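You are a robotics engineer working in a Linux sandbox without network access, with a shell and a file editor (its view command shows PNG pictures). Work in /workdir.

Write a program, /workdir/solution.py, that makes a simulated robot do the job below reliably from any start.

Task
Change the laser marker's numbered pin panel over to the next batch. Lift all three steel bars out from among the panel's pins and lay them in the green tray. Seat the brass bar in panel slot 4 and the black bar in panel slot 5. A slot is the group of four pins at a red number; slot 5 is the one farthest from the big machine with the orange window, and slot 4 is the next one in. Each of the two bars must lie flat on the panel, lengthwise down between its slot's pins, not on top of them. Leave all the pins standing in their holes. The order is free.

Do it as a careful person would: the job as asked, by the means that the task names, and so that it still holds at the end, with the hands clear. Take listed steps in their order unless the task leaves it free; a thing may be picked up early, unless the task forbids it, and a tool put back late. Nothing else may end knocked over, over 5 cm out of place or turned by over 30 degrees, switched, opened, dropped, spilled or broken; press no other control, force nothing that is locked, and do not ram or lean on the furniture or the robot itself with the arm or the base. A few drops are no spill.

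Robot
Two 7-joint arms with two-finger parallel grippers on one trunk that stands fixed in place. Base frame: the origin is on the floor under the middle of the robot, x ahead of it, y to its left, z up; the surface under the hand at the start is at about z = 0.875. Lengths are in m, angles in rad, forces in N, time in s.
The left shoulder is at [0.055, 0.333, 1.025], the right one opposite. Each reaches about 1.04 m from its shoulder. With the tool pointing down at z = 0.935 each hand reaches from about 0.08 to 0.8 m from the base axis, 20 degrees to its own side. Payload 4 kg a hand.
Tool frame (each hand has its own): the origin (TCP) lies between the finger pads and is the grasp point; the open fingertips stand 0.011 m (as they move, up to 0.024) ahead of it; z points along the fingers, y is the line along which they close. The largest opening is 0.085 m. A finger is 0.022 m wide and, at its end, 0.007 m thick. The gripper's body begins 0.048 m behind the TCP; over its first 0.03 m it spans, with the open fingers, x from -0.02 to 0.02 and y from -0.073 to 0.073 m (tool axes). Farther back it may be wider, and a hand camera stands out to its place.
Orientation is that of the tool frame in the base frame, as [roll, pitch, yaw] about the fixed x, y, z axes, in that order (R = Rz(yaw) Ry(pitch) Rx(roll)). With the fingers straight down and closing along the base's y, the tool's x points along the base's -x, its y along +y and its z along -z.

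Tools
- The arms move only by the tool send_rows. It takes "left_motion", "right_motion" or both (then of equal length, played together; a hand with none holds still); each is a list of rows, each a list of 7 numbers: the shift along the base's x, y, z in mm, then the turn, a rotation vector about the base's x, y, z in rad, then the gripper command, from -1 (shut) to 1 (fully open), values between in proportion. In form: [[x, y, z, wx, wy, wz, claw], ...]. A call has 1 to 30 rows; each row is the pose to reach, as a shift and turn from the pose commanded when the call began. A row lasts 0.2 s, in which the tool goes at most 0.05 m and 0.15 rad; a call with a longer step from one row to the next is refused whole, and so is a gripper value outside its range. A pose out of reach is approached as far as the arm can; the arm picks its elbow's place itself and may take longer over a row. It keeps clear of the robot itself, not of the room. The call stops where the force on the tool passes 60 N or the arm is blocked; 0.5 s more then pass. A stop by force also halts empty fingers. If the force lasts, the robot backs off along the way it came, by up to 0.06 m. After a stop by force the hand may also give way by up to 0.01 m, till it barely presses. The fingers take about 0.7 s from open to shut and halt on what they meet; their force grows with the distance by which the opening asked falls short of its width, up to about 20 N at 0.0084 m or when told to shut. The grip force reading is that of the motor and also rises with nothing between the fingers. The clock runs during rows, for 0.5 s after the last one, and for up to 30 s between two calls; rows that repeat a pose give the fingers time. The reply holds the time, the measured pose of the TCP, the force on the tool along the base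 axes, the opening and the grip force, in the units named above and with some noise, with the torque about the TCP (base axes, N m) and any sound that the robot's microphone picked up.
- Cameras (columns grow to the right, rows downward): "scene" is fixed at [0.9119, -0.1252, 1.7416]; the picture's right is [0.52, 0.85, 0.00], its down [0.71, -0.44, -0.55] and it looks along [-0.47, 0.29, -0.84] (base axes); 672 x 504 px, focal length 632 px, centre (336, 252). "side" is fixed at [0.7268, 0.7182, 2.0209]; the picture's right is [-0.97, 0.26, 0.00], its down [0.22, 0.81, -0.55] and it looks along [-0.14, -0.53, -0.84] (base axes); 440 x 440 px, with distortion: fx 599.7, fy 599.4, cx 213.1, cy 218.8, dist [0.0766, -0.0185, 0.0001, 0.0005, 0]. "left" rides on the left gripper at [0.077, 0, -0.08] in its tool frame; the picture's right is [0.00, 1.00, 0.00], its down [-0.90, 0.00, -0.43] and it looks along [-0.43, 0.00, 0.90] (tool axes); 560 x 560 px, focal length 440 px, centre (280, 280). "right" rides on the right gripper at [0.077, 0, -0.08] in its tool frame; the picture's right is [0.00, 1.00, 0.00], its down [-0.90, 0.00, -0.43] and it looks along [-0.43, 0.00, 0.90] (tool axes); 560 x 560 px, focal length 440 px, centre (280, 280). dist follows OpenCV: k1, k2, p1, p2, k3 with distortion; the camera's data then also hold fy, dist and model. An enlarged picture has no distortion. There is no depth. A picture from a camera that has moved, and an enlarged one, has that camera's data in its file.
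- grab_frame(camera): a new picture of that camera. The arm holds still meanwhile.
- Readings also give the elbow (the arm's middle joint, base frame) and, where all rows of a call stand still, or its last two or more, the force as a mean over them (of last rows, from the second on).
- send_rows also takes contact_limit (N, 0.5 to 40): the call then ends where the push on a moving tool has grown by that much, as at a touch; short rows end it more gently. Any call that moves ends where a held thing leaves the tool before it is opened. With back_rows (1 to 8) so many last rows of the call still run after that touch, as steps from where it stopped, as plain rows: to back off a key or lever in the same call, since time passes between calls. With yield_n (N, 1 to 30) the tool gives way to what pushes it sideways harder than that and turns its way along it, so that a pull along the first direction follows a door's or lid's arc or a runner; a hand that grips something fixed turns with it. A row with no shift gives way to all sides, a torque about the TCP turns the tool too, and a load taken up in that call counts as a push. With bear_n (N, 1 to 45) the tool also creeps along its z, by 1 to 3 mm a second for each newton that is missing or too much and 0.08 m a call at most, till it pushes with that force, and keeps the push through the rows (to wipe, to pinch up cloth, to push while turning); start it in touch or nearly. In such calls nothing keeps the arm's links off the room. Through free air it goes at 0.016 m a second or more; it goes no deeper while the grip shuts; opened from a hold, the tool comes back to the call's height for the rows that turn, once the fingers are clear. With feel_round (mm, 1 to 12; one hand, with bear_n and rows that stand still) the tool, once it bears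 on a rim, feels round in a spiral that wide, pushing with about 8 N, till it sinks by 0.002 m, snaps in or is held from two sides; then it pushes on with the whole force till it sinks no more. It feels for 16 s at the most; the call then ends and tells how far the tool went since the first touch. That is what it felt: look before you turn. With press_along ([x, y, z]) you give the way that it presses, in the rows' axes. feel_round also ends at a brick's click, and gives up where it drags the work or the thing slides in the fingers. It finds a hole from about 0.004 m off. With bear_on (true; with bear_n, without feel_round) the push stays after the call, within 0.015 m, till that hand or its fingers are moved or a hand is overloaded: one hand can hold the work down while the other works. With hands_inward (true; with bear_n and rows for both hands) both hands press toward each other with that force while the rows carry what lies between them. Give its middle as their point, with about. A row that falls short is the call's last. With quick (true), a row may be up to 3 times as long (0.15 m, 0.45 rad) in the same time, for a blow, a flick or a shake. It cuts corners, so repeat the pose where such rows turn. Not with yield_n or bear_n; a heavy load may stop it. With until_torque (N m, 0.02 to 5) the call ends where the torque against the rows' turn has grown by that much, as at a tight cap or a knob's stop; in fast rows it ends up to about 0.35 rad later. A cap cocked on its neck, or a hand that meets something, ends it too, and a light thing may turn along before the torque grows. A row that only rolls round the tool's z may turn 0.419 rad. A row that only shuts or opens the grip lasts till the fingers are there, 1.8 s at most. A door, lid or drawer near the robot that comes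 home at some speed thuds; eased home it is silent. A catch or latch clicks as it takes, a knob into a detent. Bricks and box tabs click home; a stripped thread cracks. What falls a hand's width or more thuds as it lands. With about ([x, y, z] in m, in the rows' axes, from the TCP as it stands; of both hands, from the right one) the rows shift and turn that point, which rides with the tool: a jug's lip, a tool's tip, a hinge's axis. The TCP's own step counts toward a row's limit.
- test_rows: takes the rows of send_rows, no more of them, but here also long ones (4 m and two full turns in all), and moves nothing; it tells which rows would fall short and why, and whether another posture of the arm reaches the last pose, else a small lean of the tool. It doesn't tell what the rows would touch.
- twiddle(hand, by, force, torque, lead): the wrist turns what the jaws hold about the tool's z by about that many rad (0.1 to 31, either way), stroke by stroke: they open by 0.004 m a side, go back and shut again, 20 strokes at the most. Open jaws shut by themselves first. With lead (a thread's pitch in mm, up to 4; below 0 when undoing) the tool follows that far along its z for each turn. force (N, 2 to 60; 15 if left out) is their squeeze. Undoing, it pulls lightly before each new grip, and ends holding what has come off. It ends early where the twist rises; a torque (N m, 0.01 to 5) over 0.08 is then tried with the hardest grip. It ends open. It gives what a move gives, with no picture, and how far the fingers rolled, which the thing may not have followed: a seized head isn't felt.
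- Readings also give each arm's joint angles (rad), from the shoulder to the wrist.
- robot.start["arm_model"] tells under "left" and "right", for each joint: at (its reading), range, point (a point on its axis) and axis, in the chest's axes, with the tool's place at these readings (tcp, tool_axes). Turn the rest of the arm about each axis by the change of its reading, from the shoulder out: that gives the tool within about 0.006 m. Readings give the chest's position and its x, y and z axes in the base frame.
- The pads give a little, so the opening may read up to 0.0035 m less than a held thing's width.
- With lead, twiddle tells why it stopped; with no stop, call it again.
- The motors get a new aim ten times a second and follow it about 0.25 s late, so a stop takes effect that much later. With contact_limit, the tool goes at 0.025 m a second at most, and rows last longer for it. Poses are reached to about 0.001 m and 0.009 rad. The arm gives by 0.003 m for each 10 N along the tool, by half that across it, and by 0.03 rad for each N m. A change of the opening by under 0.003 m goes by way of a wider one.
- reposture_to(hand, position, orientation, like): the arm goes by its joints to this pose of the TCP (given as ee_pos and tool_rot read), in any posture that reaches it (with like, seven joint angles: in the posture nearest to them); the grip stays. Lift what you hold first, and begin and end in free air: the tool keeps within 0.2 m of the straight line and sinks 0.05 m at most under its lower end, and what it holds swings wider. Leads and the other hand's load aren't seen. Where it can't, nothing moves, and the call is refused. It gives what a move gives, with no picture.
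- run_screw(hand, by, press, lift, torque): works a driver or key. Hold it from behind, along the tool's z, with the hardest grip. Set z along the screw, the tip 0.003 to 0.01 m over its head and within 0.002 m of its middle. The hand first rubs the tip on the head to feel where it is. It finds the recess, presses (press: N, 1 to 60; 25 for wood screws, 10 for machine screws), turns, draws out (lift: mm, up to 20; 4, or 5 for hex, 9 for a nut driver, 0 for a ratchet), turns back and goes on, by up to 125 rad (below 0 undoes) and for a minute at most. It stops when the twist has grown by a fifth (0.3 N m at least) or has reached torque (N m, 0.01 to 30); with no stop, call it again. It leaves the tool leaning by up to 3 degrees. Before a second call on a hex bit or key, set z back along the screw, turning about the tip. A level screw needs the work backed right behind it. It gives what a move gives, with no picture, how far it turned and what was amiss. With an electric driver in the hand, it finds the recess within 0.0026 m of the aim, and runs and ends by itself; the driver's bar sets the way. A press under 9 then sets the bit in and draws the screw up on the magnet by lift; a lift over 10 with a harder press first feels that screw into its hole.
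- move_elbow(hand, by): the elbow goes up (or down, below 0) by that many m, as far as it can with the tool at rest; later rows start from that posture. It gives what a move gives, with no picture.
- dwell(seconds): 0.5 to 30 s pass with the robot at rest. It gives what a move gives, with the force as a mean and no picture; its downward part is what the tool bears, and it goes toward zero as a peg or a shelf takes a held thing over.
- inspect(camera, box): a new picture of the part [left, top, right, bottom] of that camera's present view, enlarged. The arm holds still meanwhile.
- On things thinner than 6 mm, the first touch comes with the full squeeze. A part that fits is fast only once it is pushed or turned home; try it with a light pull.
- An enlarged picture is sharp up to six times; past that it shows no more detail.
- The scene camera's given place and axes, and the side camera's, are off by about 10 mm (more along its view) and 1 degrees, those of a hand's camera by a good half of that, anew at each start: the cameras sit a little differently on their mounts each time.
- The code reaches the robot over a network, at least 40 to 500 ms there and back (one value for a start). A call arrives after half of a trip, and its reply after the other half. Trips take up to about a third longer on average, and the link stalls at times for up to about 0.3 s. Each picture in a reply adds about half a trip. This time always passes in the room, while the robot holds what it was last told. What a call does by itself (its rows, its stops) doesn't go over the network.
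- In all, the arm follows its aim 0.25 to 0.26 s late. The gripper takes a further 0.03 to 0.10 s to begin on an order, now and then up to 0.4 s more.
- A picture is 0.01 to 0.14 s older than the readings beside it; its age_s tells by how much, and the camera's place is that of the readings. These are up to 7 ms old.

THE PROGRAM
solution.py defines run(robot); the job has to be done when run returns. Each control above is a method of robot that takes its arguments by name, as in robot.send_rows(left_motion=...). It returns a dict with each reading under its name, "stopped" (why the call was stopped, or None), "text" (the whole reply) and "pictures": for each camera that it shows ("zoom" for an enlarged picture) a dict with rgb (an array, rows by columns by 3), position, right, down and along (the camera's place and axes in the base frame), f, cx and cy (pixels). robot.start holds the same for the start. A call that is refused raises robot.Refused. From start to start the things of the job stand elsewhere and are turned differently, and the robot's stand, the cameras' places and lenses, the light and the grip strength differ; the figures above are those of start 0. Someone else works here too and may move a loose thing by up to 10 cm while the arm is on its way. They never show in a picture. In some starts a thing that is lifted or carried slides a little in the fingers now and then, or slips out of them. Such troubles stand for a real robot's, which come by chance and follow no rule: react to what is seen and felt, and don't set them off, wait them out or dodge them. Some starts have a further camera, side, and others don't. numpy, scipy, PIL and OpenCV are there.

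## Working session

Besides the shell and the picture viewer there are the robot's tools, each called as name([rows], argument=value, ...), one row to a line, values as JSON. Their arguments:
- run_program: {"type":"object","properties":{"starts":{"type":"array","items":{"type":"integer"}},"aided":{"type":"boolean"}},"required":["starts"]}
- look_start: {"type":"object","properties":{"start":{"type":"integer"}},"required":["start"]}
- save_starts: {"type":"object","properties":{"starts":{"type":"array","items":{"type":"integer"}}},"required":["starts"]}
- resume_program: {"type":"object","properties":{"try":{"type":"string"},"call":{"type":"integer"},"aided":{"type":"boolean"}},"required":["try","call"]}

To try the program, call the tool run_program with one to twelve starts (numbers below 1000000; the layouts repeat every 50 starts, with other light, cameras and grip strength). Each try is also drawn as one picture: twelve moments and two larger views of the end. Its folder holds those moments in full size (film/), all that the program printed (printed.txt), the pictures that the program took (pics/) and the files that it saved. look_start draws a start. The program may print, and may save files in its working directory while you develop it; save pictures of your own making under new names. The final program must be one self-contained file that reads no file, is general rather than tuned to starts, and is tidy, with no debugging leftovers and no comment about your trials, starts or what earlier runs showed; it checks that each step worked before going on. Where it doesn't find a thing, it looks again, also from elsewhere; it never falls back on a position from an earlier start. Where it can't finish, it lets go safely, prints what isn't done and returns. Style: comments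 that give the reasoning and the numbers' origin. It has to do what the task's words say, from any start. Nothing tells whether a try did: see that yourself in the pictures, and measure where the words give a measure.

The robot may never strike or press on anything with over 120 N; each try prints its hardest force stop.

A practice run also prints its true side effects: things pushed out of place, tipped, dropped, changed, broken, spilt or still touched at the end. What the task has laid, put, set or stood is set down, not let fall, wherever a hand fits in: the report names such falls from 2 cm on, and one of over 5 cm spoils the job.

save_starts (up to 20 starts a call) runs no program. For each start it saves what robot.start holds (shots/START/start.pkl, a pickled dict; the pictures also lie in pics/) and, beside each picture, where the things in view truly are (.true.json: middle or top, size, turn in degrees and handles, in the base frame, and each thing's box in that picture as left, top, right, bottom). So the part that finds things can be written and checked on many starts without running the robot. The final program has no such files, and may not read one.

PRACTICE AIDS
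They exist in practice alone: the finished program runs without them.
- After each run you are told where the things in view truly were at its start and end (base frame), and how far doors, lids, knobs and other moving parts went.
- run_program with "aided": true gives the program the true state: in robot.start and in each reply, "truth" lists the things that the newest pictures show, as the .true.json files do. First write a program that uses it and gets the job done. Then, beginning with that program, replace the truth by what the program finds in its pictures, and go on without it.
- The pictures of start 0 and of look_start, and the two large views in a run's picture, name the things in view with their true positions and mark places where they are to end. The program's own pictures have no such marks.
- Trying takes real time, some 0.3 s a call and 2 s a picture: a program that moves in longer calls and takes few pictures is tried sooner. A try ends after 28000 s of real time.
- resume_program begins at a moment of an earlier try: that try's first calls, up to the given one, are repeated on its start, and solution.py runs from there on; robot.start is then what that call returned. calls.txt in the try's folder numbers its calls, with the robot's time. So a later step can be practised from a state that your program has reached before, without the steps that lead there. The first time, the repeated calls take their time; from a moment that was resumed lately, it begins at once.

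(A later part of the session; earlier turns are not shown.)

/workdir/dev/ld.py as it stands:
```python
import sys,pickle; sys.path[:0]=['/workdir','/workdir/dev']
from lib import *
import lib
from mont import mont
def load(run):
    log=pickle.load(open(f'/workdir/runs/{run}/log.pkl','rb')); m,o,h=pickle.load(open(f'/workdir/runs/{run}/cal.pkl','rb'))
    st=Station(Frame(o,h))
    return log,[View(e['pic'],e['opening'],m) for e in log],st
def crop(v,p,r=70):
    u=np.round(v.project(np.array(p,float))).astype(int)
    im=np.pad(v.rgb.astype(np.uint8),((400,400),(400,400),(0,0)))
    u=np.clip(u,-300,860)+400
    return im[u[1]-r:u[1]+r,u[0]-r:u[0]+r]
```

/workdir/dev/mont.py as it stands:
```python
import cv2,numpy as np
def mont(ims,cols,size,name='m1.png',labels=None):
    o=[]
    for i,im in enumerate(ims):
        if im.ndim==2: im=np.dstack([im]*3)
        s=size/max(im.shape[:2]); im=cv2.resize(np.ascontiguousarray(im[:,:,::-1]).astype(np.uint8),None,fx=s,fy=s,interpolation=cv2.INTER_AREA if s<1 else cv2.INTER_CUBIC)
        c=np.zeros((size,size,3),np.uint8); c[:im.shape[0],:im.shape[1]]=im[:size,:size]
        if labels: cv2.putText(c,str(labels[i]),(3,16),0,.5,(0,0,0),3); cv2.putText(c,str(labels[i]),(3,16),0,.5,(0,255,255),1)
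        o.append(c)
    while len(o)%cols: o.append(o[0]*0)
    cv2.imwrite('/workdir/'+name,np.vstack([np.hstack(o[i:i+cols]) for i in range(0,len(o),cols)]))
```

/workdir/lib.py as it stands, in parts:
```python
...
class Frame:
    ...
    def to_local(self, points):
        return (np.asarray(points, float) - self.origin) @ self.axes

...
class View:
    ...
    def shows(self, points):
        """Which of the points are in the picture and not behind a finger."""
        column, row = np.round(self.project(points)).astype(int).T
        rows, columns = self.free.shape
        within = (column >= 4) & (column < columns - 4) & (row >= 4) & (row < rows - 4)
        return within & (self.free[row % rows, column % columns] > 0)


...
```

run_program(starts=[50,51,52,53,54,55,56,57,58,59,60,61], aided=false)

```text
start 50: the program ran to its end; ended at 254 s after 110 calls; force stops 0; side effects: none; picture: runs/021_start50/film.png
truly, at the start (base frame, m): steel bar middle [0.69, 0.215, 0.965], turned 135.0 degrees; done tray top [0.359, -0.011, 0.879], turned -97.0 degrees; brass bar middle [0.474, 0.049, 0.878], turned 135.0 degrees; panel slot 4 top [0.687, 0.212, 0.962], turned 135.0 degrees; black aluminium bar middle [0.544, -0.021, 0.88], turned 135.0 degrees; panel slot 5 top [0.636, 0.262, 0.962], turned 135.0 degrees; steel bar middle [0.737, 0.161, 0.965], turned 135.0 degrees; steel bar middle [0.788, 0.111, 0.965], turned 135.0 degrees; marked-parts tray middle [0.359, -0.011, 0.881], turned -97.0 degrees; locating pin middle [0.61, 0.251, 0.963], turned 135.0 degrees; locating pin middle [0.625, 0.236, 0.963], turned 135.0 degrees; locating pin middle [0.647, 0.288, 0.963], turned 135.0 degrees; locating pin middle [0.661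, 0.201, 0.963], turned 135.0 degrees; locating pin middle [0.662, 0.273, 0.963], turned 135.0 degrees
truly, at the end (base frame, m): steel bar middle [0.357, -0.008, 0.882], turned -143.0 degrees; done tray top [0.359, -0.011, 0.879], turned -97.0 degrees; brass bar middle [0.688, 0.213, 0.965], turned 135.0 degrees; panel slot 4 top [0.687, 0.212, 0.962], turned 135.0 degrees; black aluminium bar middle [0.637, 0.263, 0.965], turned 135.0 degrees; panel slot 5 top [0.636, 0.262, 0.962], turned 135.0 degrees; steel bar middle [0.352, -0.053, 0.882], turned -157.0 degrees; steel bar middle [0.373, 0.035, 0.882], turned -158.0 degrees; gauge lever middle [0.321, 0.788, 1.07], turned to -0.0 degrees (shut 0.0, open 30.0); gauge plunger middle [0.356, 0.752, 1.012], slid to -0.0 (shut 0.0, open 0.014); marked-parts tray middle [0.359, -0.011, 0.881], turned -97.0 degrees; degreaser spray middle [0.216, 0.81, 1.01], turned -60.0 degrees; thickness gauge middle [0.339, 0.735, 0.98], turned 135.0 degrees; parts scale middle [0.495, 0.608, 0.884], turned 135.0 degrees; glass cleaner spray middle [0.156, 0.919, 1.01], turned -75.0 degrees; station three button flap middle [0.577, -0.459, 0.893], turned to -0.0 degrees (shut 0.0, open 115.0)
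truly, parts that move: gauge lever turns from 0 (shut) to 30 (open) degrees: -0 at the start, -0 to -0 on the way, -0 at the end; gauge plunger slides from 0 (shut) to 14 (open) mm: -0 at the start, -0 to -0 on the way, -0 at the end; parts scale tare button slides from 0 (shut) to 2 (open) mm: -0 at the start, -0 to -0 on the way, -0 at the end; station three button flap turns from 0 (shut) to 115 (open) degrees: -0 at the start, -0 to -0 on the way, -0 at the end
The panel is changed over.

start 51: the program ran to its end; ended at 291 s after 115 calls; force stops 0; side effects: none; picture: runs/021_start51/film.png
truly, at the start (base frame, m): steel bar middle [0.69, 0.215, 0.965], turned 135.0 degrees; done tray top [0.468, -0.12, 0.881], turned -150.0 degrees; brass bar middle [0.474, 0.049, 0.878], turned 135.0 degrees; panel slot 4 top [0.687, 0.212, 0.962], turned 135.0 degrees; black aluminium bar middle [0.563, -0.014, 0.88], turned 15.0 degrees; panel slot 5 top [0.636, 0.262, 0.962], turned 135.0 degrees; steel bar middle [0.737, 0.161, 0.965], turned 135.0 degrees; steel bar middle [0.788, 0.111, 0.965], turned 135.0 degrees; marked-parts tray middle [0.468, -0.12, 0.883], turned -150.0 degrees; locating pin middle [0.61, 0.251, 0.963], turned 135.0 degrees; locating pin middle [0.625, 0.236, 0.963], turned 135.0 degrees; locating pin middle [0.661, 0.201, 0.963], turned 135.0 degrees; locating pin middle [0.647, 0.288, 0.963], turned 135.0 degrees; locating pin middle [0.676, 0.186, 0.963], turned 135.0 degrees; locating pin middle [0.662, 0.273, 0.963], turned 135.0 degrees; locating pin middle [0.698, 0.238, 0.963], turned 135.0 degrees
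truly, at the end (base frame, m): steel bar middle [0.444, -0.137, 0.884], turned -150.0 degrees; done tray top [0.469, -0.12, 0.881], turned -150.0 degrees; brass bar middle [0.687, 0.212, 0.965], turned 135.0 degrees; panel slot 4 top [0.687, 0.212, 0.962], turned 135.0 degrees; black aluminium bar middle [0.636, 0.261, 0.965], turned -45.0 degrees; panel slot 5 top [0.636, 0.262, 0.962], turned 135.0 degrees; steel bar middle [0.521, -0.09, 0.884], turned -150.0 degrees; steel bar middle [0.482, -0.114, 0.884], turned -150.0 degrees; gauge lever middle [0.321, 0.788, 1.07], turned to -0.0 degrees (shut 0.0, open 30.0); gauge plunger middle [0.356, 0.752, 1.012], slid to -0.0 (shut 0.0, open 0.014); marked-parts tray middle [0.469, -0.12, 0.883], turned -150.0 degrees; degreaser spray middle [0.216, 0.81, 1.01], turned -60.0 degrees; thickness gauge middle [0.339, 0.735, 0.98], turned 135.0 degrees; parts scale middle [0.495, 0.608, 0.884], turned 135.0 degrees; glass cleaner spray middle [0.156, 0.919, 1.01], turned -75.0 degrees; station two button flap middle [0.754, -0.282, 0.893], turned to -0.0 degrees (shut 0.0, open 115.0)
truly, parts that move: gauge lever turns from 0 (shut) to 30 (open) degrees: -0 at the start, -0 to -0 on the way, -0 at the end; gauge plunger slides from 0 (shut) to 14 (open) mm: -0 at the start, -0 to -0 on the way, -0 at the end; station two button flap turns from 0 (shut) to 115 (open) degrees: -0 at the start, -0 to -0 on the way, -0 at the end; station two start button slides from 0 (shut) to 4 (open) mm: -0 at the start, -0 to -0 on the way, -0 at the end
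The panel is changed over.

start 52: the program ran to its end; ended at 276 s after 115 calls; force stops 0; side effects: none; picture: runs/021_start52/film.png
truly, at the start (base frame, m): steel bar middle [0.69, 0.215, 0.965], turned 135.0 degrees; done tray top [0.435, -0.115, 0.881], turned 140.0 degrees; brass bar middle [0.474, 0.049, 0.878], turned 135.0 degrees; panel slot 4 top [0.687, 0.212, 0.962], turned 135.0 degrees; black aluminium bar middle [0.54, 0.001, 0.88], turned -108.0 degrees; panel slot 5 top [0.636, 0.262, 0.962], turned 135.0 degrees; steel bar middle [0.737, 0.161, 0.965], turned 135.0 degrees; steel bar middle [0.788, 0.111, 0.965], turned 135.0 degrees; locating pin middle [0.61, 0.251, 0.963], turned 135.0 degrees; marked-parts tray middle [0.435, -0.115, 0.883], turned 140.0 degrees; locating pin middle [0.625, 0.236, 0.963], turned 135.0 degrees; locating pin middle [0.647, 0.288, 0.963], turned 135.0 degrees; locating pin middle [0.661, 0.201, 0.963], turned 135.0 degrees; locating pin middle [0.662, 0.273, 0.963], turned 135.0 degrees; locating pin middle [0.676, 0.186, 0.963], turned 135.0 degrees; locating pin middle [0.698, 0.238, 0.963], turned 135.0 degrees
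truly, at the end (base frame, m): steel bar middle [0.413, -0.074, 0.884], turned -130.0 degrees; done tray top [0.435, -0.115, 0.881], turned 140.0 degrees; brass bar middle [0.687, 0.213, 0.965], turned 135.0 degrees; panel slot 4 top [0.687, 0.212, 0.962], turned 135.0 degrees; black aluminium bar middle [0.636, 0.264, 0.965], turned -44.0 degrees; panel slot 5 top [0.636, 0.262, 0.962], turned 135.0 degrees; steel bar middle [0.423, -0.13, 0.883], turned -131.0 degrees; steel bar middle [0.469, -0.146, 0.884], turned -175.0 degrees; marked-parts tray middle [0.435, -0.115, 0.883], turned 140.0 degrees; degreaser spray middle [0.216, 0.81, 1.01], turned -60.0 degrees; thickness gauge middle [0.339, 0.735, 0.98], turned 135.0 degrees; parts scale middle [0.495, 0.608, 0.884], turned 135.0 degrees; glass cleaner spray middle [0.156, 0.919, 1.01], turned -75.0 degrees; station two button flap middle [0.754, -0.282, 0.893], turned to -0.0 degrees (shut 0.0, open 115.0); rubber stamp middle [0.488, 0.813, 0.914], turned 135.0 degrees; station two start button middle [0.759, -0.287, 0.891], slid to -0.0 (shut 0.0, open 0.004)
truly, parts that move: station two button flap turns from 0 (shut) to 115 (open) degrees: -0 at the start, -0 to -0 on the way, -0 at the end; station two start button slides from 0 (shut) to 4 (open) mm: -0 at the start, -0 to -0 on the way, -0 at the end
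The panel is changed over.

start 53: the program ran to its end; ended at 290 s after 117 calls; force stops 0; side effects: none; picture: runs/021_start53/film.png
truly, at the start (base frame, m): steel bar middle [0.69, 0.215, 0.965], turned 135.0 degrees; done tray top [0.372, -0.02, 0.879], turned 72.0 degrees; brass bar middle [0.474, 0.049, 0.878], turned 135.0 degrees; panel slot 4 top [0.687, 0.212, 0.962], turned 135.0 degrees; black aluminium bar middle [0.544, -0.021, 0.88], turned 135.0 degrees; panel slot 5 top [0.636, 0.262, 0.962], turned 135.0 degrees; steel bar middle [0.737, 0.161, 0.965], turned 135.0 degrees; steel bar middle [0.788, 0.111, 0.965], turned 135.0 degrees; marked-parts tray middle [0.372, -0.02, 0.881], turned 72.0 degrees; locating pin middle [0.61, 0.251, 0.963], turned 135.0 degrees; locating pin middle [0.625, 0.236, 0.963], turned 135.0 degrees; locating pin middle [0.647, 0.288, 0.963], turned 135.0 degrees; locating pin middle [0.661, 0.201, 0.963], turned 135.0 degrees
truly, at the end (base frame, m): steel bar middle [0.383, 0.025, 0.882], turned -138.0 degrees; done tray top [0.372, -0.019, 0.879], turned 72.0 degrees; brass bar middle [0.688, 0.212, 0.965], turned 136.0 degrees; panel slot 4 top [0.687, 0.212, 0.962], turned 135.0 degrees; black aluminium bar middle [0.637, 0.263, 0.965], turned 135.0 degrees; panel slot 5 top [0.636, 0.262, 0.962], turned 135.0 degrees; steel bar middle [0.369, -0.017, 0.882], turned -138.0 degrees; steel bar middle [0.355, -0.06, 0.882], turned -138.0 degrees; gauge plunger middle [0.356, 0.752, 1.012], slid to -0.0 (shut 0.0, open 0.014); marked-parts tray middle [0.372, -0.019, 0.881], turned 72.0 degrees; degreaser spray middle [0.216, 0.81, 1.01], turned -60.0 degrees; thickness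 gauge middle [0.339, 0.735, 0.98], turned 135.0 degrees; parts scale middle [0.495, 0.608, 0.884], turned 135.0 degrees; station three button flap middle [0.577, -0.459, 0.893], turned to -0.0 degrees (shut 0.0, open 115.0); station three start button middle [0.583, -0.464, 0.891], slid to -0.0 (shut 0.0, open 0.004); parts scale tare button middle [0.517, 0.708, 0.894], slid to -0.0 (shut 0.0, open 0.002)
truly, parts that move: gauge plunger slides from 0 (shut) to 14 (open) mm: -0 at the start, -0 to -0 on the way, -0 at the end; parts scale tare button slides from 0 (shut) to 2 (open) mm: -0 at the start, -0 to -0 on the way, -0 at the end; station three button flap turns from 0 (shut) to 115 (open) degrees: -0 at the start, -0 to -0 on the way, -0 at the end; station three start button slides from 0 (shut) to 4 (open) mm: -0 at the start, -0 to -0 on the way, -0 at the end
The panel is changed over.

start 54: the program ran to its end; ended at 1068 s after 433 calls; force stops 0; side effects: none; picture: runs/021_start54/film.png
truly, at the start (base frame, m): steel bar middle [0.69, 0.215, 0.965], turned 135.0 degrees; done tray top [0.621, -0.162, 0.88], turned -55.0 degrees; brass bar middle [0.474, 0.049, 0.878], turned 135.0 degrees; panel slot 4 top [0.687, 0.212, 0.962], turned 135.0 degrees; black aluminium bar middle [0.552, -0.007, 0.88], turned -34.0 degrees; panel slot 5 top [0.636, 0.262, 0.962], turned 135.0 degrees; steel bar middle [0.737, 0.161, 0.965], turned 135.0 degrees; steel bar middle [0.788, 0.111, 0.965], turned 135.0 degrees; gauge lever middle [0.321, 0.788, 1.07], turned to -0.0 degrees (shut 0.0, open 30.0); gauge plunger middle [0.356, 0.752, 1.012], slid to -0.0 (shut 0.0, open 0.014); degreaser spray trigger middle [0.197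, 0.841, 1.1], turned to -0.0 degrees (shut 0.0, open 20.0); degreaser spray middle [0.216, 0.81, 1.01], turned -60.0 degrees; thickness gauge middle [0.339, 0.735, 0.98], turned 135.0 degrees; marked-parts tray middle [0.621, -0.162, 0.882], turned -55.0 degrees; glass cleaner spray trigger middle [0.146, 0.955, 1.1], turned to -0.0 degrees (shut 0.0, open 20.0); parts scale middle [0.495, 0.608, 0.884], turned 135.0 degrees
truly, at the end (base frame, m): steel bar middle [0.655, -0.212, 0.882], turned 124.0 degrees; done tray top [0.621, -0.162, 0.88], turned -55.0 degrees; brass bar middle [0.688, 0.211, 0.965], turned 136.0 degrees; panel slot 4 top [0.687, 0.212, 0.962], turned 135.0 degrees; black aluminium bar middle [0.638, 0.263, 0.965], turned -45.0 degrees; panel slot 5 top [0.636, 0.262, 0.962], turned 135.0 degrees; steel bar middle [0.677, 0.108, 0.969], turned 125.0 degrees; steel bar middle [0.621, -0.161, 0.883], turned 139.0 degrees; gauge lever middle [0.321, 0.788, 1.07], turned to -0.0 degrees (shut 0.0, open 30.0); degreaser spray trigger middle [0.197, 0.841, 1.1], turned to -0.0 degrees (shut 0.0, open 20.0); gauge plunger middle [0.356, 0.752, 1.012], slid to -0.0 (shut 0.0, open 0.014); degreaser spray middle [0.216, 0.81, 1.01], turned -60.0 degrees; marked-parts tray middle [0.621, -0.162, 0.882], turned -55.0 degrees; thickness gauge middle [0.339, 0.735, 0.98], turned 135.0 degrees; station three button flap middle [0.577, -0.459, 0.893], turned to -0.0 degrees (shut 0.0, open 115.0); station three start button middle [0.583, -0.464, 0.891], slid to -0.0 (shut 0.0, open 0.004)
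truly, parts that move: gauge lever turns from 0 (shut) to 30 (open) degrees: -0 at the start, -0 to -0 on the way, -0 at the end; gauge plunger slides from 0 (shut) to 14 (open) mm: -0 at the start, -0 to -0 on the way, -0 at the end; degreaser spray trigger turns from 0 (shut) to 20 (open) degrees: -0 at the start, -0 to -0 on the way, -0 at the end; glass cleaner spray trigger turns from 0 (shut) to 20 (open) degrees: -0 at the start, -0 to -0 on the way, -0 at the end; station one button flap turns from 0 (shut) to 115 (open) degrees: -0 at the start, -0 to -0 on the way, -0 at the end; station one start button slides from 0 (shut) to 4 (open) mm: -0 at the start, -0 to -0 on the way, -0 at the end; station two button flap turns from 0 (shut) to 115 (open) degrees: -0 at the start, -0 to -0 on the way, -0 at the end; station two start button slides from 0 (shut) to 4 (open) mm: -0 at the start, -0 to -0 on the way, -0 at the end
Setback: stopped in row 10 (right hand): the held thing left the tool; the commanded pose is now the measured one
Setback: the bar or the tray is no longer where it was
Setback: the bar or the tray is no longer where it was
Setback: the bar or the tray is no longer where it was
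Not done: 1 of the steel bars could not be laid in the tray.

start 55: the program ran to its end; ended at 323 s after 130 calls; force stops 0; side effects: none; picture: runs/021_start55/film.png
truly, at the start (base frame, m): steel bar middle [0.725, 0.179, 0.965], turned 135.0 degrees; done tray top [0.484, -0.223, 0.879], turned 157.0 degrees; brass bar middle [0.509, 0.014, 0.878], turned 135.0 degrees; panel slot 4 top [0.722, 0.176, 0.962], turned 135.0 degrees; black aluminium bar middle [0.571, -0.071, 0.88], turned -119.0 degrees; panel slot 5 top [0.672, 0.227, 0.962], turned 135.0 degrees; steel bar middle [0.773, 0.126, 0.965], turned 135.0 degrees; steel bar middle [0.823, 0.075, 0.965], turned 135.0 degrees; locating pin middle [0.646, 0.216, 0.963], turned 135.0 degrees; locating pin middle [0.661, 0.201, 0.963], turned 135.0 degrees; marked-parts tray middle [0.484, -0.223, 0.881], turned 157.0 degrees; locating pin middle [0.683, 0.253, 0.963], turned 135.0 degrees; locating pin middle [0.696, 0.165, 0.963], turned 135.0 degrees; locating pin middle [0.698, 0.238, 0.963], turned 135.0 degrees; locating pin middle [0.711, 0.15, 0.963], turned 135.0 degrees; locating pin middle [0.733, 0.202, 0.963], turned 135.0 degrees
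truly, at the end (base frame, m): steel bar middle [0.54, -0.244, 0.882], turned 157.0 degrees; done tray top [0.484, -0.223, 0.879], turned 157.0 degrees; brass bar middle [0.723, 0.177, 0.965], turned 135.0 degrees; panel slot 4 top [0.722, 0.176, 0.962], turned 135.0 degrees; black aluminium bar middle [0.672, 0.227, 0.965], turned -45.0 degrees; panel slot 5 top [0.672, 0.227, 0.962], turned 135.0 degrees; steel bar middle [0.443, -0.205, 0.882], turned -172.0 degrees; steel bar middle [0.484, -0.223, 0.882], turned 173.0 degrees; degreaser spray trigger middle [0.233, 0.806, 1.1], turned to -0.0 degrees (shut 0.0, open 20.0); marked-parts tray middle [0.484, -0.223, 0.881], turned 157.0 degrees; degreaser spray middle [0.251, 0.774, 1.01], turned -60.0 degrees; thickness gauge middle [0.375, 0.7, 0.98], turned 135.0 degrees; glass cleaner spray middle [0.191, 0.884, 1.01], turned -75.0 degrees; parts scale middle [0.53, 0.573, 0.884], turned 135.0 degrees; station two button flap middle [0.79, -0.317, 0.893], turned to -0.0 degrees (shut 0.0, open 115.0); rubber stamp middle [0.523, 0.778, 0.914], turned 135.0 degrees
truly, parts that move: degreaser spray trigger turns from 0 (shut) to 20 (open) degrees: -0 at the start, -0 to -0 on the way, -0 at the end; station two button flap turns from 0 (shut) to 115 (open) degrees: -0 at the start, -0 to -0 on the way, -0 at the end; station two start button slides from 0 (shut) to 4 (open) mm: -0 at the start, -0 to -0 on the way, -0 at the end
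Setback: stopped in row 20 (right hand): the held thing left the tool; the commanded pose is now the measured one
The panel is changed over.

start 56: the program ran to its end; ended at 340 s after 149 calls; force stops 0; side effects: none; picture: runs/021_start56/film.png
truly, at the start (base frame, m): steel bar middle [0.725, 0.179, 0.965], turned 135.0 degrees; done tray top [0.418, -0.086, 0.88], turned -48.0 degrees; brass bar middle [0.509, 0.014, 0.878], turned 135.0 degrees; panel slot 4 top [0.722, 0.176, 0.962], turned 135.0 degrees; black aluminium bar middle [0.566, -0.056, 0.88], turned 57.0 degrees; panel slot 5 top [0.672, 0.227, 0.962], turned 135.0 degrees; steel bar middle [0.773, 0.126, 0.965], turned 135.0 degrees; steel bar middle [0.823, 0.075, 0.965], turned 135.0 degrees; locating pin middle [0.646, 0.216, 0.963], turned 135.0 degrees; marked-parts tray middle [0.418, -0.086, 0.882], turned -48.0 degrees; locating pin middle [0.661, 0.201, 0.963], turned 135.0 degrees; locating pin middle [0.683, 0.253, 0.963], turned 135.0 degrees; locating pin middle [0.698, 0.238, 0.963], turned 135.0 degrees; locating pin middle [0.696, 0.165, 0.963], turned 135.0 degrees; locating pin middle [0.711, 0.15, 0.963], turned 135.0 degrees; locating pin middle [0.733, 0.202, 0.963], turned 135.0 degrees
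truly, at the end (base frame, m): steel bar middle [0.448, -0.119, 0.884], turned 177.0 degrees; done tray top [0.418, -0.086, 0.88], turned -48.0 degrees; brass bar middle [0.723, 0.177, 0.965], turned 136.0 degrees; panel slot 4 top [0.722, 0.176, 0.962], turned 135.0 degrees; black aluminium bar middle [0.673, 0.227, 0.965], turned 135.0 degrees; panel slot 5 top [0.672, 0.227, 0.962], turned 135.0 degrees; steel bar middle [0.401, -0.04, 0.883], turned -138.0 degrees; steel bar middle [0.413, -0.092, 0.883], turned -153.0 degrees; gauge plunger middle [0.392, 0.717, 1.012], slid to -0.0 (shut 0.0, open 0.014); marked-parts tray middle [0.418, -0.086, 0.882], turned -48.0 degrees; degreaser spray middle [0.251, 0.774, 1.01], turned -60.0 degrees; thickness gauge middle [0.375, 0.7, 0.98], turned 135.0 degrees; glass cleaner spray middle [0.191, 0.884, 1.01], turned -75.0 degrees; parts scale middle [0.53, 0.573, 0.884], turned 135.0 degrees; parts scale tare button middle [0.552, 0.672, 0.894], slid to -0.0 (shut 0.0, open 0.002); rubber stamp middle [0.523, 0.778, 0.914], turned 135.0 degrees
truly, parts that move: gauge plunger slides from 0 (shut) to 14 (open) mm: -0 at the start, -0 to -0 on the way, -0 at the end; parts scale tare button slides from 0 (shut) to 2 (open) mm: -0 at the start, -0 to -0 on the way, -0 at the end
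Setback: stopped in row 10 (right hand): the held thing left the tool; the commanded pose is now the measured one
The panel is changed over.

start 57: the program ran to its end; ended at 437 s after 172 calls; force stops 0; side effects: none; picture: runs/021_start57/film.png
truly, at the start (base frame, m): steel bar middle [0.69, 0.215, 0.965], turned 135.0 degrees; done tray top [0.373, -0.002, 0.88], turned -59.0 degrees; brass bar middle [0.474, 0.049, 0.878], turned 135.0 degrees; panel slot 4 top [0.687, 0.212, 0.962], turned 135.0 degrees; black aluminium bar middle [0.52, -0.043, 0.88], turned -48.0 degrees; panel slot 5 top [0.636, 0.262, 0.962], turned 135.0 degrees; steel bar middle [0.737, 0.161, 0.965], turned 135.0 degrees; steel bar middle [0.788, 0.111, 0.965], turned 135.0 degrees; marked-parts tray middle [0.373, -0.002, 0.882], turned -59.0 degrees; locating pin middle [0.61, 0.251, 0.963], turned 135.0 degrees; locating pin middle [0.625, 0.236, 0.963], turned 135.0 degrees; locating pin middle [0.647, 0.288, 0.963], turned 135.0 degrees; locating pin middle [0.662, 0.273, 0.963], turned 135.0 degrees; locating pin middle [0.661, 0.201, 0.963], turned 135.0 degrees; locating pin middle [0.676, 0.186, 0.963], turned 135.0 degrees; locating pin middle [0.698, 0.238, 0.963], turned 135.0 degrees
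truly, at the end (base frame, m): steel bar middle [0.354, -0.007, 0.883], turned 46.0 degrees; done tray top [0.373, -0.002, 0.88], turned -59.0 degrees; brass bar middle [0.687, 0.214, 0.965], turned 135.0 degrees; panel slot 4 top [0.687, 0.212, 0.962], turned 135.0 degrees; black aluminium bar middle [0.638, 0.262, 0.965], turned -45.0 degrees; panel slot 5 top [0.636, 0.262, 0.962], turned 135.0 degrees; steel bar middle [0.4, -0.034, 0.884], turned -163.0 degrees; steel bar middle [0.355, 0.04, 0.883], turned -133.0 degrees; marked-parts tray middle [0.373, -0.002, 0.882], turned -59.0 degrees; thickness gauge middle [0.339, 0.735, 0.98], turned 135.0 degrees; parts scale middle [0.495, 0.608, 0.884], turned 135.0 degrees; station three button flap middle [0.577, -0.459, 0.893], turned to -0.0 degrees (shut 0.0, open 115.0); station three start button middle [0.583, -0.464, 0.891], slid to -0.0 (shut 0.0, open 0.004); station two button flap middle [0.754, -0.282, 0.893], turned to -0.0 degrees (shut 0.0, open 115.0); station two start button middle [0.759, -0.287, 0.891], slid to -0.0 (shut 0.0, open 0.004)
truly, parts that move: station three button flap turns from 0 (shut) to 115 (open) degrees: -0 at the start, -0 to -0 on the way, -0 at the end; station three start button slides from 0 (shut) to 4 (open) mm: -0 at the start, -0 to -0 on the way, -0 at the end; station two button flap turns from 0 (shut) to 115 (open) degrees: -0 at the start, -0 to -0 on the way, -0 at the end; station two start button slides from 0 (shut) to 4 (open) mm: -0 at the start, -0 to -0 on the way, -0 at the end
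Setback: stopped in row 8 (right hand): the held thing left the tool; the commanded pose is now the measured one
The panel is changed over.

start 58: the program ran to its end; ended at 1338 s after 566 calls; force stops 0; side effects: steel bar was let fall 2 cm into its place; picture: runs/021_start58/film.png
truly, at the start (base frame, m): steel bar middle [0.725, 0.25, 0.965], turned 135.0 degrees; done tray top [0.453, -0.1, 0.88], turned -82.0 degrees; brass bar middle [0.509, 0.085, 0.878], turned 135.0 degrees; panel slot 4 top [0.722, 0.247, 0.962], turned 135.0 degrees; black aluminium bar middle [0.597, 0.033, 0.88], turned 143.0 degrees; panel slot 5 top [0.672, 0.298, 0.962], turned 135.0 degrees; steel bar middle [0.773, 0.196, 0.965], turned 135.0 degrees; steel bar middle [0.823, 0.146, 0.965], turned 135.0 degrees; marked-parts tray middle [0.453, -0.1, 0.882], turned -82.0 degrees; locating pin middle [0.646, 0.287, 0.963], turned 135.0 degrees; locating pin middle [0.661, 0.272, 0.963], turned 135.0 degrees; locating pin middle [0.696, 0.236, 0.963], turned 135.0 degrees
truly, at the end (base frame, m): steel bar middle [0.448, -0.059, 0.883], turned 67.0 degrees; done tray top [0.453, -0.1, 0.88], turned -82.0 degrees; brass bar middle [0.722, 0.248, 0.965], turned 135.0 degrees; panel slot 4 top [0.722, 0.247, 0.962], turned 135.0 degrees; black aluminium bar middle [0.673, 0.299, 0.965], turned 135.0 degrees; panel slot 5 top [0.672, 0.298, 0.962], turned 135.0 degrees; steel bar middle [0.753, 0.176, 0.969], turned -26.0 degrees; steel bar middle [0.453, -0.102, 0.883], turned -143.0 degrees; marked-parts tray middle [0.453, -0.1, 0.882], turned -82.0 degrees; gauge lever middle [0.356, 0.823, 1.07], turned to -0.0 degrees (shut 0.0,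 open 30.0); gauge plunger middle [0.392, 0.788, 1.012], slid to -0.0 (shut 0.0, open 0.014); station three button flap middle [0.613, -0.423, 0.893], turned to -0.0 degrees (shut 0.0, open 115.0); station three start button middle [0.618, -0.428, 0.891], slid to -0.0 (shut 0.0, open 0.004); degreaser spray middle [0.251, 0.845, 1.01], turned -60.0 degrees; thickness gauge middle [0.375, 0.771, 0.98], turned 135.0 degrees; station two button flap middle [0.79, -0.246, 0.893], turned to -0.0 degrees (shut 0.0, open 115.0)
truly, parts that move: gauge lever turns from 0 (shut) to 30 (open) degrees: -0 at the start, -0 to -0 on the way, -0 at the end; gauge plunger slides from 0 (shut) to 14 (open) mm: -0 at the start, -0 to -0 on the way, -0 at the end; station one button flap turns from 0 (shut) to 115 (open) degrees: -0 at the start, -0 to -0 on the way, -0 at the end; station one start button slides from 0 (shut) to 4 (open) mm: -0 at the start, -0 to -0 on the way, -0 at the end; station three button flap turns from 0 (shut) to 115 (open) degrees: -0 at the start, -0 to -0 on the way, -0 at the end; station three start button slides from 0 (shut) to 4 (open) mm: -0 at the start, -0 to -0 on the way, -0 at the end; station two button flap turns from 0 (shut) to 115 (open) degrees: -0 at the start, -0 to -0 on the way, -0 at the end; station two start button slides from 0 (shut) to 4 (open) mm: -0 at the start, -0 to -0 on the way, -0 at the end
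Setback: stopped in row 7 (right hand): the held thing left the tool; the commanded pose is now the measured one
Setback: the bar or the tray is no longer where it was
Setback: the bar or the tray is no longer where it was
Setback: the bar or the tray is no longer where it was
Setback: the bar or the tray is no longer where it was
Setback: the bar or the tray is no longer where it was
Setback: the bar or the tray is no longer where it was
Not done: 1 of the steel bars could not be laid in the tray.

start 59: the program ran to its end; ended at 920 s after 363 calls; force stops 0; side effects: none; picture: runs/021_start59/film.png
truly, at the start (base frame, m): steel bar middle [0.69, 0.215, 0.965], turned 135.0 degrees; done tray top [0.355, -0.078, 0.88], turned -175.0 degrees; brass bar middle [0.474, 0.049, 0.878], turned 135.0 degrees; panel slot 4 top [0.687, 0.212, 0.962], turned 135.0 degrees; black aluminium bar middle [0.544, -0.021, 0.88], turned 135.0 degrees; panel slot 5 top [0.636, 0.262, 0.962], turned 135.0 degrees; steel bar middle [0.737, 0.161, 0.965], turned 135.0 degrees; steel bar middle [0.788, 0.111, 0.965], turned 135.0 degrees; marked-parts tray middle [0.355, -0.078, 0.882], turned -175.0 degrees; locating pin middle [0.61, 0.251, 0.963], turned 135.0 degrees; locating pin middle [0.625, 0.236, 0.963], turned 135.0 degrees; locating pin middle [0.647, 0.288, 0.963], turned 135.0 degrees; locating pin middle [0.661, 0.201, 0.963], turned 135.0 degrees; locating pin middle [0.662, 0.273, 0.963], turned 135.0 degrees; locating pin middle [0.676, 0.186, 0.963], turned 135.0 degrees
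truly, at the end (base frame, m): 
truly, parts that move: station three button flap turns from 0 (shut) to 115 (open) degrees: -0 at the start, -0 to -0 on the way, -0 at the end; station three start button slides from 0 (shut) to 4 (open) mm: -0 at the start, -0 to -0 on the way, -0 at the end; station two button flap turns from 0 (shut) to 115 (open) degrees: -0 at the start, -0 to -0 on the way, -0 at the end; station two start button slides from 0 (shut) to 4 (open) mm: -0 at the start, -0 to -0 on the way, -0 at the end
Setback: stopped in row 10 (right hand): the held thing left the tool; the commanded pose is now the measured one
Setback: stopped in row 9 (right hand): the held thing left the tool; the commanded pose is now the measured one
Setback: stopped in row 7 (right hand): the held thing left the tool; the commanded pose is now the measured one
Setback: stopped in row 24 (right hand): the held thing left the tool; the commanded pose is now the measured one
Setback: stopped in row 1 (right hand): the held thing left the tool; the commanded pose is now the measured one
Setback: stopped in row 5 (right hand): the held thing left the tool; the commanded pose is now the measured one
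The panel is changed over.

start 60: the program ran to its end; ended at 292 s after 111 calls; force stops 0; side effects: none; picture: runs/021_start60/film.png
truly, at the start (base frame, m): steel bar middle [0.69, 0.215, 0.965], turned 135.0 degrees; done tray top [0.628, -0.124, 0.88], turned -42.0 degrees; brass bar middle [0.474, 0.049, 0.878], turned 135.0 degrees; panel slot 4 top [0.687, 0.212, 0.962], turned 135.0 degrees; black aluminium bar middle [0.544, -0.021, 0.88], turned 135.0 degrees; panel slot 5 top [0.636, 0.262, 0.962], turned 135.0 degrees; steel bar middle [0.737, 0.161, 0.965], turned 135.0 degrees; steel bar middle [0.788, 0.111, 0.965], turned 135.0 degrees; locating pin middle [0.61, 0.251, 0.963], turned 135.0 degrees; locating pin middle [0.625, 0.236, 0.963], turned 135.0 degrees; locating pin middle [0.647, 0.288, 0.963], turned 135.0 degrees; locating pin middle [0.662, 0.273, 0.963], turned 135.0 degrees; locating pin middle [0.661, 0.201, 0.963], turned 135.0 degrees; locating pin middle [0.676, 0.186, 0.963], turned 135.0 degrees; marked-parts tray middle [0.628, -0.125, 0.882], turned -42.0 degrees; locating pin middle [0.698, 0.238, 0.963], turned 135.0 degrees
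truly, at the end (base frame, m): steel bar middle [0.631, -0.124, 0.883], turned 138.0 degrees; done tray top [0.628, -0.124, 0.88], turned -42.0 degrees; brass bar middle [0.688, 0.211, 0.965], turned 135.0 degrees; panel slot 4 top [0.687, 0.212, 0.962], turned 135.0 degrees; black aluminium bar middle [0.637, 0.263, 0.965], turned 135.0 degrees; panel slot 5 top [0.636, 0.262, 0.962], turned 135.0 degrees; steel bar middle [0.675, -0.165, 0.883], turned 138.0 degrees; steel bar middle [0.586, -0.086, 0.884], turned 153.0 degrees; gauge lever middle [0.321, 0.788, 1.07], turned to -0.0 degrees (shut 0.0, open 30.0); gauge plunger middle [0.356, 0.752, 1.012], slid to -0.0 (shut 0.0, open 0.014); degreaser spray middle [0.216, 0.81, 1.01], turned -60.0 degrees; thickness gauge middle [0.339, 0.735, 0.98], turned 135.0 degrees; marked-parts tray middle [0.628, -0.124, 0.882], turned -42.0 degrees; parts scale middle [0.495, 0.608, 0.884], turned 135.0 degrees; glass cleaner spray middle [0.156, 0.919, 1.01], turned -75.0 degrees; station three button flap middle [0.577, -0.459, 0.893], turned to -0.0 degrees (shut 0.0, open 115.0)
truly, parts that move: gauge lever turns from 0 (shut) to 30 (open) degrees: -0 at the start, -0 to -0 on the way, -0 at the end; gauge plunger slides from 0 (shut) to 14 (open) mm: -0 at the start, -0 to -0 on the way, -0 at the end; station three button flap turns from 0 (shut) to 115 (open) degrees: -0 at the start, -0 to -0 on the way, -0 at the end; station two button flap turns from 0 (shut) to 115 (open) degrees: -0 at the start, -0 to -0 on the way, -0 at the end; station two start button slides from 0 (shut) to 4 (open) mm: -0 at the start, -0 to -0 on the way, -0 at the end; station one button flap turns from 0 (shut) to 115 (open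) degrees: -0 at the start, -0 to -0 on the way, -0 at the end; station one start button slides from 0 (shut) to 4 (open) mm: -0 at the start, -0 to -0 on the way, -0 at the end
The panel is changed over.

start 61: the program ran to its end; ended at 249 s after 113 calls; force stops 0; side effects: none; picture: runs/021_start61/film.png
truly, at the start (base frame, m): steel bar middle [0.69, 0.215, 0.965], turned 135.0 degrees; done tray top [0.48, -0.176, 0.881], turned -102.0 degrees; brass bar middle [0.474, 0.049, 0.878], turned 135.0 degrees; panel slot 4 top [0.687, 0.212, 0.962], turned 135.0 degrees; black aluminium bar middle [0.544, -0.021, 0.88], turned 135.0 degrees; panel slot 5 top [0.636, 0.262, 0.962], turned 135.0 degrees; steel bar middle [0.737, 0.161, 0.965], turned 135.0 degrees; steel bar middle [0.788, 0.111, 0.965], turned 135.0 degrees; marked-parts tray middle [0.48, -0.176, 0.883], turned -102.0 degrees; locating pin middle [0.61, 0.251, 0.963], turned 135.0 degrees; locating pin middle [0.625, 0.236, 0.963], turned 135.0 degrees; locating pin middle [0.661, 0.201, 0.963], turned 135.0 degrees; locating pin middle [0.647, 0.288, 0.963], turned 135.0 degrees; locating pin middle [0.662, 0.273, 0.963], turned 135.0 degrees; locating pin middle [0.676, 0.186, 0.963], turned 135.0 degrees; locating pin middle [0.698, 0.238, 0.963], turned 135.0 degrees
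truly, at the end (base frame, m): steel bar middle [0.47, -0.221, 0.883], turned -132.0 degrees; done tray top [0.48, -0.176, 0.881], turned -102.0 degrees; brass bar middle [0.688, 0.212, 0.965], turned 135.0 degrees; panel slot 4 top [0.687, 0.212, 0.962], turned 135.0 degrees; black aluminium bar middle [0.637, 0.264, 0.965], turned 135.0 degrees; panel slot 5 top [0.636, 0.262, 0.962], turned 135.0 degrees; steel bar middle [0.479, -0.178, 0.883], turned -132.0 degrees; steel bar middle [0.488, -0.133, 0.884], turned -132.0 degrees; marked-parts tray middle [0.48, -0.176, 0.883], turned -102.0 degrees; parts scale middle [0.495, 0.608, 0.884], turned 135.0 degrees; station three button flap middle [0.577, -0.459, 0.893], turned to -0.0 degrees (shut 0.0, open 115.0); station three start button middle [0.583, -0.464, 0.891], slid to -0.0 (shut 0.0, open 0.004); station two button flap middle [0.754, -0.282, 0.893], turned to -0.0 degrees (shut 0.0, open 115.0); station two start button middle [0.759, -0.287, 0.891], slid to -0.0 (shut 0.0, open 0.004)
truly, parts that move: station three button flap turns from 0 (shut) to 115 (open) degrees: -0 at the start, -0 to -0 on the way, -0 at the end; station three start button slides from 0 (shut) to 4 (open) mm: -0 at the start, -0 to -0 on the way, -0 at the end; station two button flap turns from 0 (shut) to 115 (open) degrees: -0 at the start, -0 to -0 on the way, -0 at the end; station two start button slides from 0 (shut) to 4 (open) mm: -0 at the start, -0 to -0 on the way, -0 at the end; station three upper jaw slides from 0 (shut) to 4 (open) mm: -0 at the start, -0 to -0 on the way, -0 at the end; station three lower jaw slides from 0 (shut) to 4 (open) mm: -0 at the start, -0 to -0 on the way, -0 at the end
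The panel is changed over.
```

```bash
cd /workdir && for s in 54 58; do echo == $s; grep -E "^# (survey|choose_plan|draw_free|measure_bar.*None|.*RAISED)|held thing" runs/021_start$s/trace.txt | sed -E 's/^# //; s/([0-9]\.[0-9]{3})[0-9]/\1/g; s/, /,/g; s/tray F[^)]*\)//; s/F\(//g' | cut -c1-330; done
cat > dev/c4.py <<'EOF'
from ld import *
import sys
run,p=sys.argv[1],eval(sys.argv[2])
log,views,st=load(run)
ims=[];lab=[]
first=int(sys.argv[3])
for k,(e,v) in enumerate(zip(log,views)):
    if k<first or not v.shows(np.array([p]))[0]: continue
    pl=st.panel.to_local(v.place)
    ims.append(crop(v,p,100)); lab.append(f"{k} {pl.round(2).tolist()}")
    if len(ims)==int(sys.argv[4]): break
mont(ims,5,300,labels=lab)
EOF
cd dev; python c4.py 021_start54 "[0.677,0.108,0.969]" 16 10
```

```text
== 54
survey [brass[0.472,0.048,0.877],45.1)r0.48 black[0.551,-0.006,0.877],55.1)r0.44 steel[0.688,0.214,0.962],45.1)r0.44 steel[0.736,0.161,0.962],45.1)r0.39 steel[0.786,0.111,0.962],45.1)r0.35] pending 5 -> None
choose_plan [steel[0.688,0.214,0.962],45.1)r0.44] -> [G(t0 a0 l46 o0.028) [0.654,-0.210,0.880],394.6) True]
choose_plan [steel[0.736,0.161,0.962],45.1)r0.39] -> [G(t0 a0 l46 o0.028) [0.620,-0.160,0.880],409.6) True]
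43 99.8 send18 [0.678,-0.033,0.995] h44.5 l46.2 op0.000 g16.9 F[0.7,-1.4,0.0] j[0.3,0.5,0.0,1.6,-0.9,0.5,1.2] stopped in row 10 (right hand): the held thing left the tool; the commanded pose is now the measured one
survey [brass[0.472,0.049,0.877],45.1)r0.56 steel[0.654,-0.211,0.880],215.1)r0.53 black[0.551,-0.008,0.877],55.1)r0.51 steel[0.788,0.111,0.962],45.1)r0.47 steel[0.558,-0.019,0.877],55.1)r0.18] pending 4 -> None
choose_plan [steel[0.788,0.111,0.962],45.1)r0.47] -> [G(t0 a0 l46 o0.028) [0.620,-0.160,0.880],409.6) True]
choose_plan [brass[0.472,0.049,0.877],45.1)r0.56] -> [G(t0 a0 l46 o0.028) [0.686,0.213,0.962],45.1) True]
choose_plan [black[0.551,-0.008,0.877],55.1)r0.51] -> None
choose_plan [steel[0.558,-0.019,0.877],55.1)r0.18] -> None
survey [steel[0.654,-0.211,0.880],215.1)r0.53 black[0.550,-0.008,0.877],55.1)r0.50 steel[0.620,-0.160,0.880],50.1)r0.50 brass[0.687,0.211,0.962],45.1)r0.46 steel[0.701,0.122,0.962],65.1)r0.17] pending 2 -> None
choose_plan [black[0.550,-0.008,0.877],55.1)r0.50] -> [G(t0 a0 l46 o0.028) [0.635,0.263,0.962],45.1) True]
choose_plan [steel[0.701,0.122,0.962],65.1)r0.17] -> [G(t0 a0 l46 o0.028) [0.595,-0.123,0.880],424.6) True]
measure_bar [V [0.701,0.122,0.962],65.1)] -> None
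pick RAISED Setback('the bar or the tray is no longer where it was')
survey [black[0.638,0.263,0.962],45.1)r0.58 steel[0.655,-0.211,0.880],215.1)r0.53 steel[0.620,-0.160,0.880],50.1)r0.50 brass[0.687,0.211,0.962],45.1)r0.48 steel[0.756,0.069,0.962],45.1)r0.18] pending 1 -> None
choose_plan [steel[0.756,0.069,0.962],45.1)r0.18] -> [G(t0 a0 l46 o0.028) [0.596,-0.125,0.880],424.6) True]
measure_bar [V [0.756,0.069,0.962],45.1)] -> None
pick RAISED Setback('the bar or the tray is no longer where it was')
survey [black[0.637,0.264,0.962],45.1)r0.59 steel[0.655,-0.211,0.880],215.1)r0.52 steel[0.620,-0.160,0.880],50.1)r0.50 brass[0.687,0.211,0.962],45.1)r0.45 steel[0.708,0.12,0.962],45.1)r0.19] pending 1 -> None
choose_plan [steel[0.708,0.12,0.962],45.1)r0.19] -> [G(t0 a0 l46 o0.028) [0.595,-0.123,0.880],424.6) True]
measure_bar [V [0.708,0.12,0.962],45.1)] -> None
pick RAISED Setback('the bar or the tray is no longer where it was')
survey [black[0.637,0.264,0.962],45.1)r0.56 steel[0.654,-0.211,0.880],215.1)r0.54 steel[0.621,-0.160,0.880],50.1)r0.49 brass[0.686,0.212,0.962],45.1)r0.44] pending 0 -> None
survey [black[0.637,0.264,0.962],45.1)r0.56 steel[0.654,-0.211,0.880],215.1)r0.52 steel[0.620,-0.160,0.880],50.1)r0.51 brass[0.687,0.211,0.962],45.1)r0.45] pending 0 -> None
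survey [black[0.637,0.264,0.962],45.1)r0.58 steel[0.655,-0.211,0.880],215.1)r0.51 steel[0.620,-0.160,0.880],50.1)r0.51 brass[0.686,0.212,0.962],45.1)r0.44 black[0.729,-0.167,0.877],45.1)r0.18] pending 0 -> None
== 58
survey [brass[0.509,0.082,0.876],45.0)r0.49 steel[0.726,0.248,0.961],45.0)r0.45 steel[0.773,0.194,0.961],45.0)r0.45 black[0.597,0.031,0.876],55.0)r0.44 steel[0.824,0.145,0.961],45.0)r0.40] pending 5 -> None
choose_plan [steel[0.726,0.248,0.961],45.0)r0.45] -> [G(t0 a0 l46 o0.028) [0.447,-0.057,0.879],337.5) True]
choose_plan [steel[0.773,0.194,0.961],45.0)r0.45] -> [G(t0 a0 l46 o0.028) [0.453,-0.102,0.879],322.5) True]
44 101.2 send24 [0.707,0.082,0.994] h44.6 l46.4 op0.000 g29.5 F[0.0,-0.6,1.0] j[0.0,0.8,-0.9,1.3,-2.3,-0.5,2.8] stopped in row 7 (right hand): the held thing left the tool; the commanded pose is now the measured one
survey [brass[0.510,0.081,0.876],45.0)r0.55 steel[0.447,-0.060,0.879],155.0)r0.52 black[0.599,0.030,0.876],55.0)r0.51 steel[0.823,0.144,0.961],45.0)r0.46 steel[0.744,0.151,0.961],45.0)r0.18] pending 4 -> None
choose_plan [steel[0.823,0.144,0.961],45.0)r0.46] -> [G(t0 a0 l46 o0.028) [0.453,-0.102,0.879],127.5) True]
choose_plan [brass[0.510,0.081,0.876],45.0)r0.55] -> [G(t0 a0 l46 o0.028) [0.723,0.246,0.961],45.0) True]
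choose_plan [black[0.599,0.030,0.876],55.0)r0.51] -> [G(t0 a0 l46 o0.028) [0.672,0.296,0.961],45.0) True]
choose_plan [steel[0.744,0.151,0.961],45.0)r0.18] -> [G(t0 a0 l46 o0.028) [0.441,-0.149,0.879],112.5) True]
measure_bar [V [0.744,0.151,0.961],45.0)] -> None
pick RAISED Setback('the bar or the tray is no longer where it was')
survey [black[0.674,0.298,0.961],45.0)r0.53 steel[0.447,-0.060,0.879],155.0)r0.52 brass[0.722,0.247,0.961],45.0)r0.52 steel[0.453,-0.103,0.879],125.0)r0.50 steel[0.786,0.105,0.961],65.0)r0.18] pending 1 -> None
choose_plan [steel[0.786,0.105,0.961],65.0)r0.18] -> [G(t0 a0 l46 o0.028) [0.441,-0.149,0.879],112.5) True]
measure_bar [V [0.786,0.105,0.961],65.0)] -> None
pick RAISED Setback('the bar or the tray is no longer where it was')
survey [black[0.673,0.297,0.961],45.0)r0.54 steel[0.448,-0.059,0.879],160.0)r0.52 steel[0.453,-0.102,0.879],125.0)r0.50 brass[0.723,0.246,0.961],45.0)r0.48 steel[0.795,0.101,0.961],45.0)r0.17] pending 1 -> None
choose_plan [steel[0.795,0.101,0.961],45.0)r0.17] -> [G(t0 a0 l46 o0.028) [0.441,-0.149,0.879],112.5) True]
measure_bar [V [0.795,0.101,0.961],45.0)] -> None
pick RAISED Setback('the bar or the tray is no longer where it was')
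survey [brass[0.722,0.247,0.961],45.0)r0.54 black[0.674,0.298,0.961],45.0)r0.53 steel[0.447,-0.060,0.879],155.0)r0.53 steel[0.453,-0.103,0.879],125.0)r0.50 steel[0.835,0.056,0.961],205.0)r0.16] pending 1 -> None
choose_plan [steel[0.835,0.056,0.961],205.0)r0.16] -> [G(t180 a0 l46 o0.028) [0.441,-0.149,0.879],292.5) True]
measure_bar [V [0.835,0.056,0.961],205.0)] -> None
pick RAISED Setback('the bar or the tray is no longer where it was')
survey [steel[0.453,-0.102,0.879],130.0)r0.52 black[0.673,0.298,0.961],45.0)r0.51 steel[0.448,-0.059,0.879],160.0)r0.50 brass[0.722,0.247,0.961],45.0)r0.47 steel[0.684,0.208,0.961],205.0)r0.16] pending 1 -> None
choose_plan [steel[0.684,0.208,0.961],205.0)r0.16] -> [G(t180 a0 l46 o0.028) [0.450,-0.147,0.879],292.5) True]
measure_bar [V [0.684,0.208,0.961],205.0)] -> None
pick RAISED Setback('the bar or the tray is no longer where it was')
survey [brass[0.722,0.247,0.961],45.0)r0.53 black[0.673,0.297,0.961],45.0)r0.53 steel[0.447,-0.060,0.879],155.0)r0.53 steel[0.453,-0.104,0.879],125.0)r0.50] pending 0 -> None
survey [black[0.672,0.298,0.961],45.0)r0.54 steel[0.447,-0.060,0.879],155.0)r0.52 brass[0.722,0.247,0.961],45.0)r0.51 steel[0.454,-0.104,0.879],125.0)r0.49 steel[0.683,0.293,0.961],45.0)r0.17] pending 1 -> None
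choose_plan [steel[0.683,0.293,0.961],45.0)r0.17] -> None
draw_free [steel[0.683,0.293,0.961],45.0)r0.17] -> False
survey [black[0.674,0.298,0.961],45.0)r0.53 steel[0.447,-0.060,0.879],155.0)r0.51 brass[0.722,0.247,0.961],45.0)r0.50 steel[0.453,-0.104,0.879],125.0)r0.49 steel[0.626,0.249,0.961],45.0)r0.17] pending 1 -> None
choose_plan [steel[0.626,0.249,0.961],45.0)r0.17] -> [G(t0 a0 l46 o0.028) [0.441,-0.149,0.879],112.5) True]
measure_bar [V [0.626,0.249,0.961],45.0)] -> None
pick RAISED Setback('the bar or the tray is no longer where it was')
survey [black[0.672,0.298,0.961],45.0)r0.56 steel[0.447,-0.060,0.879],155.0)r0.51 brass[0.722,0.247,0.961],45.0)r0.51 steel[0.453,-0.103,0.879],125.0)r0.50] pending 0 -> None
```

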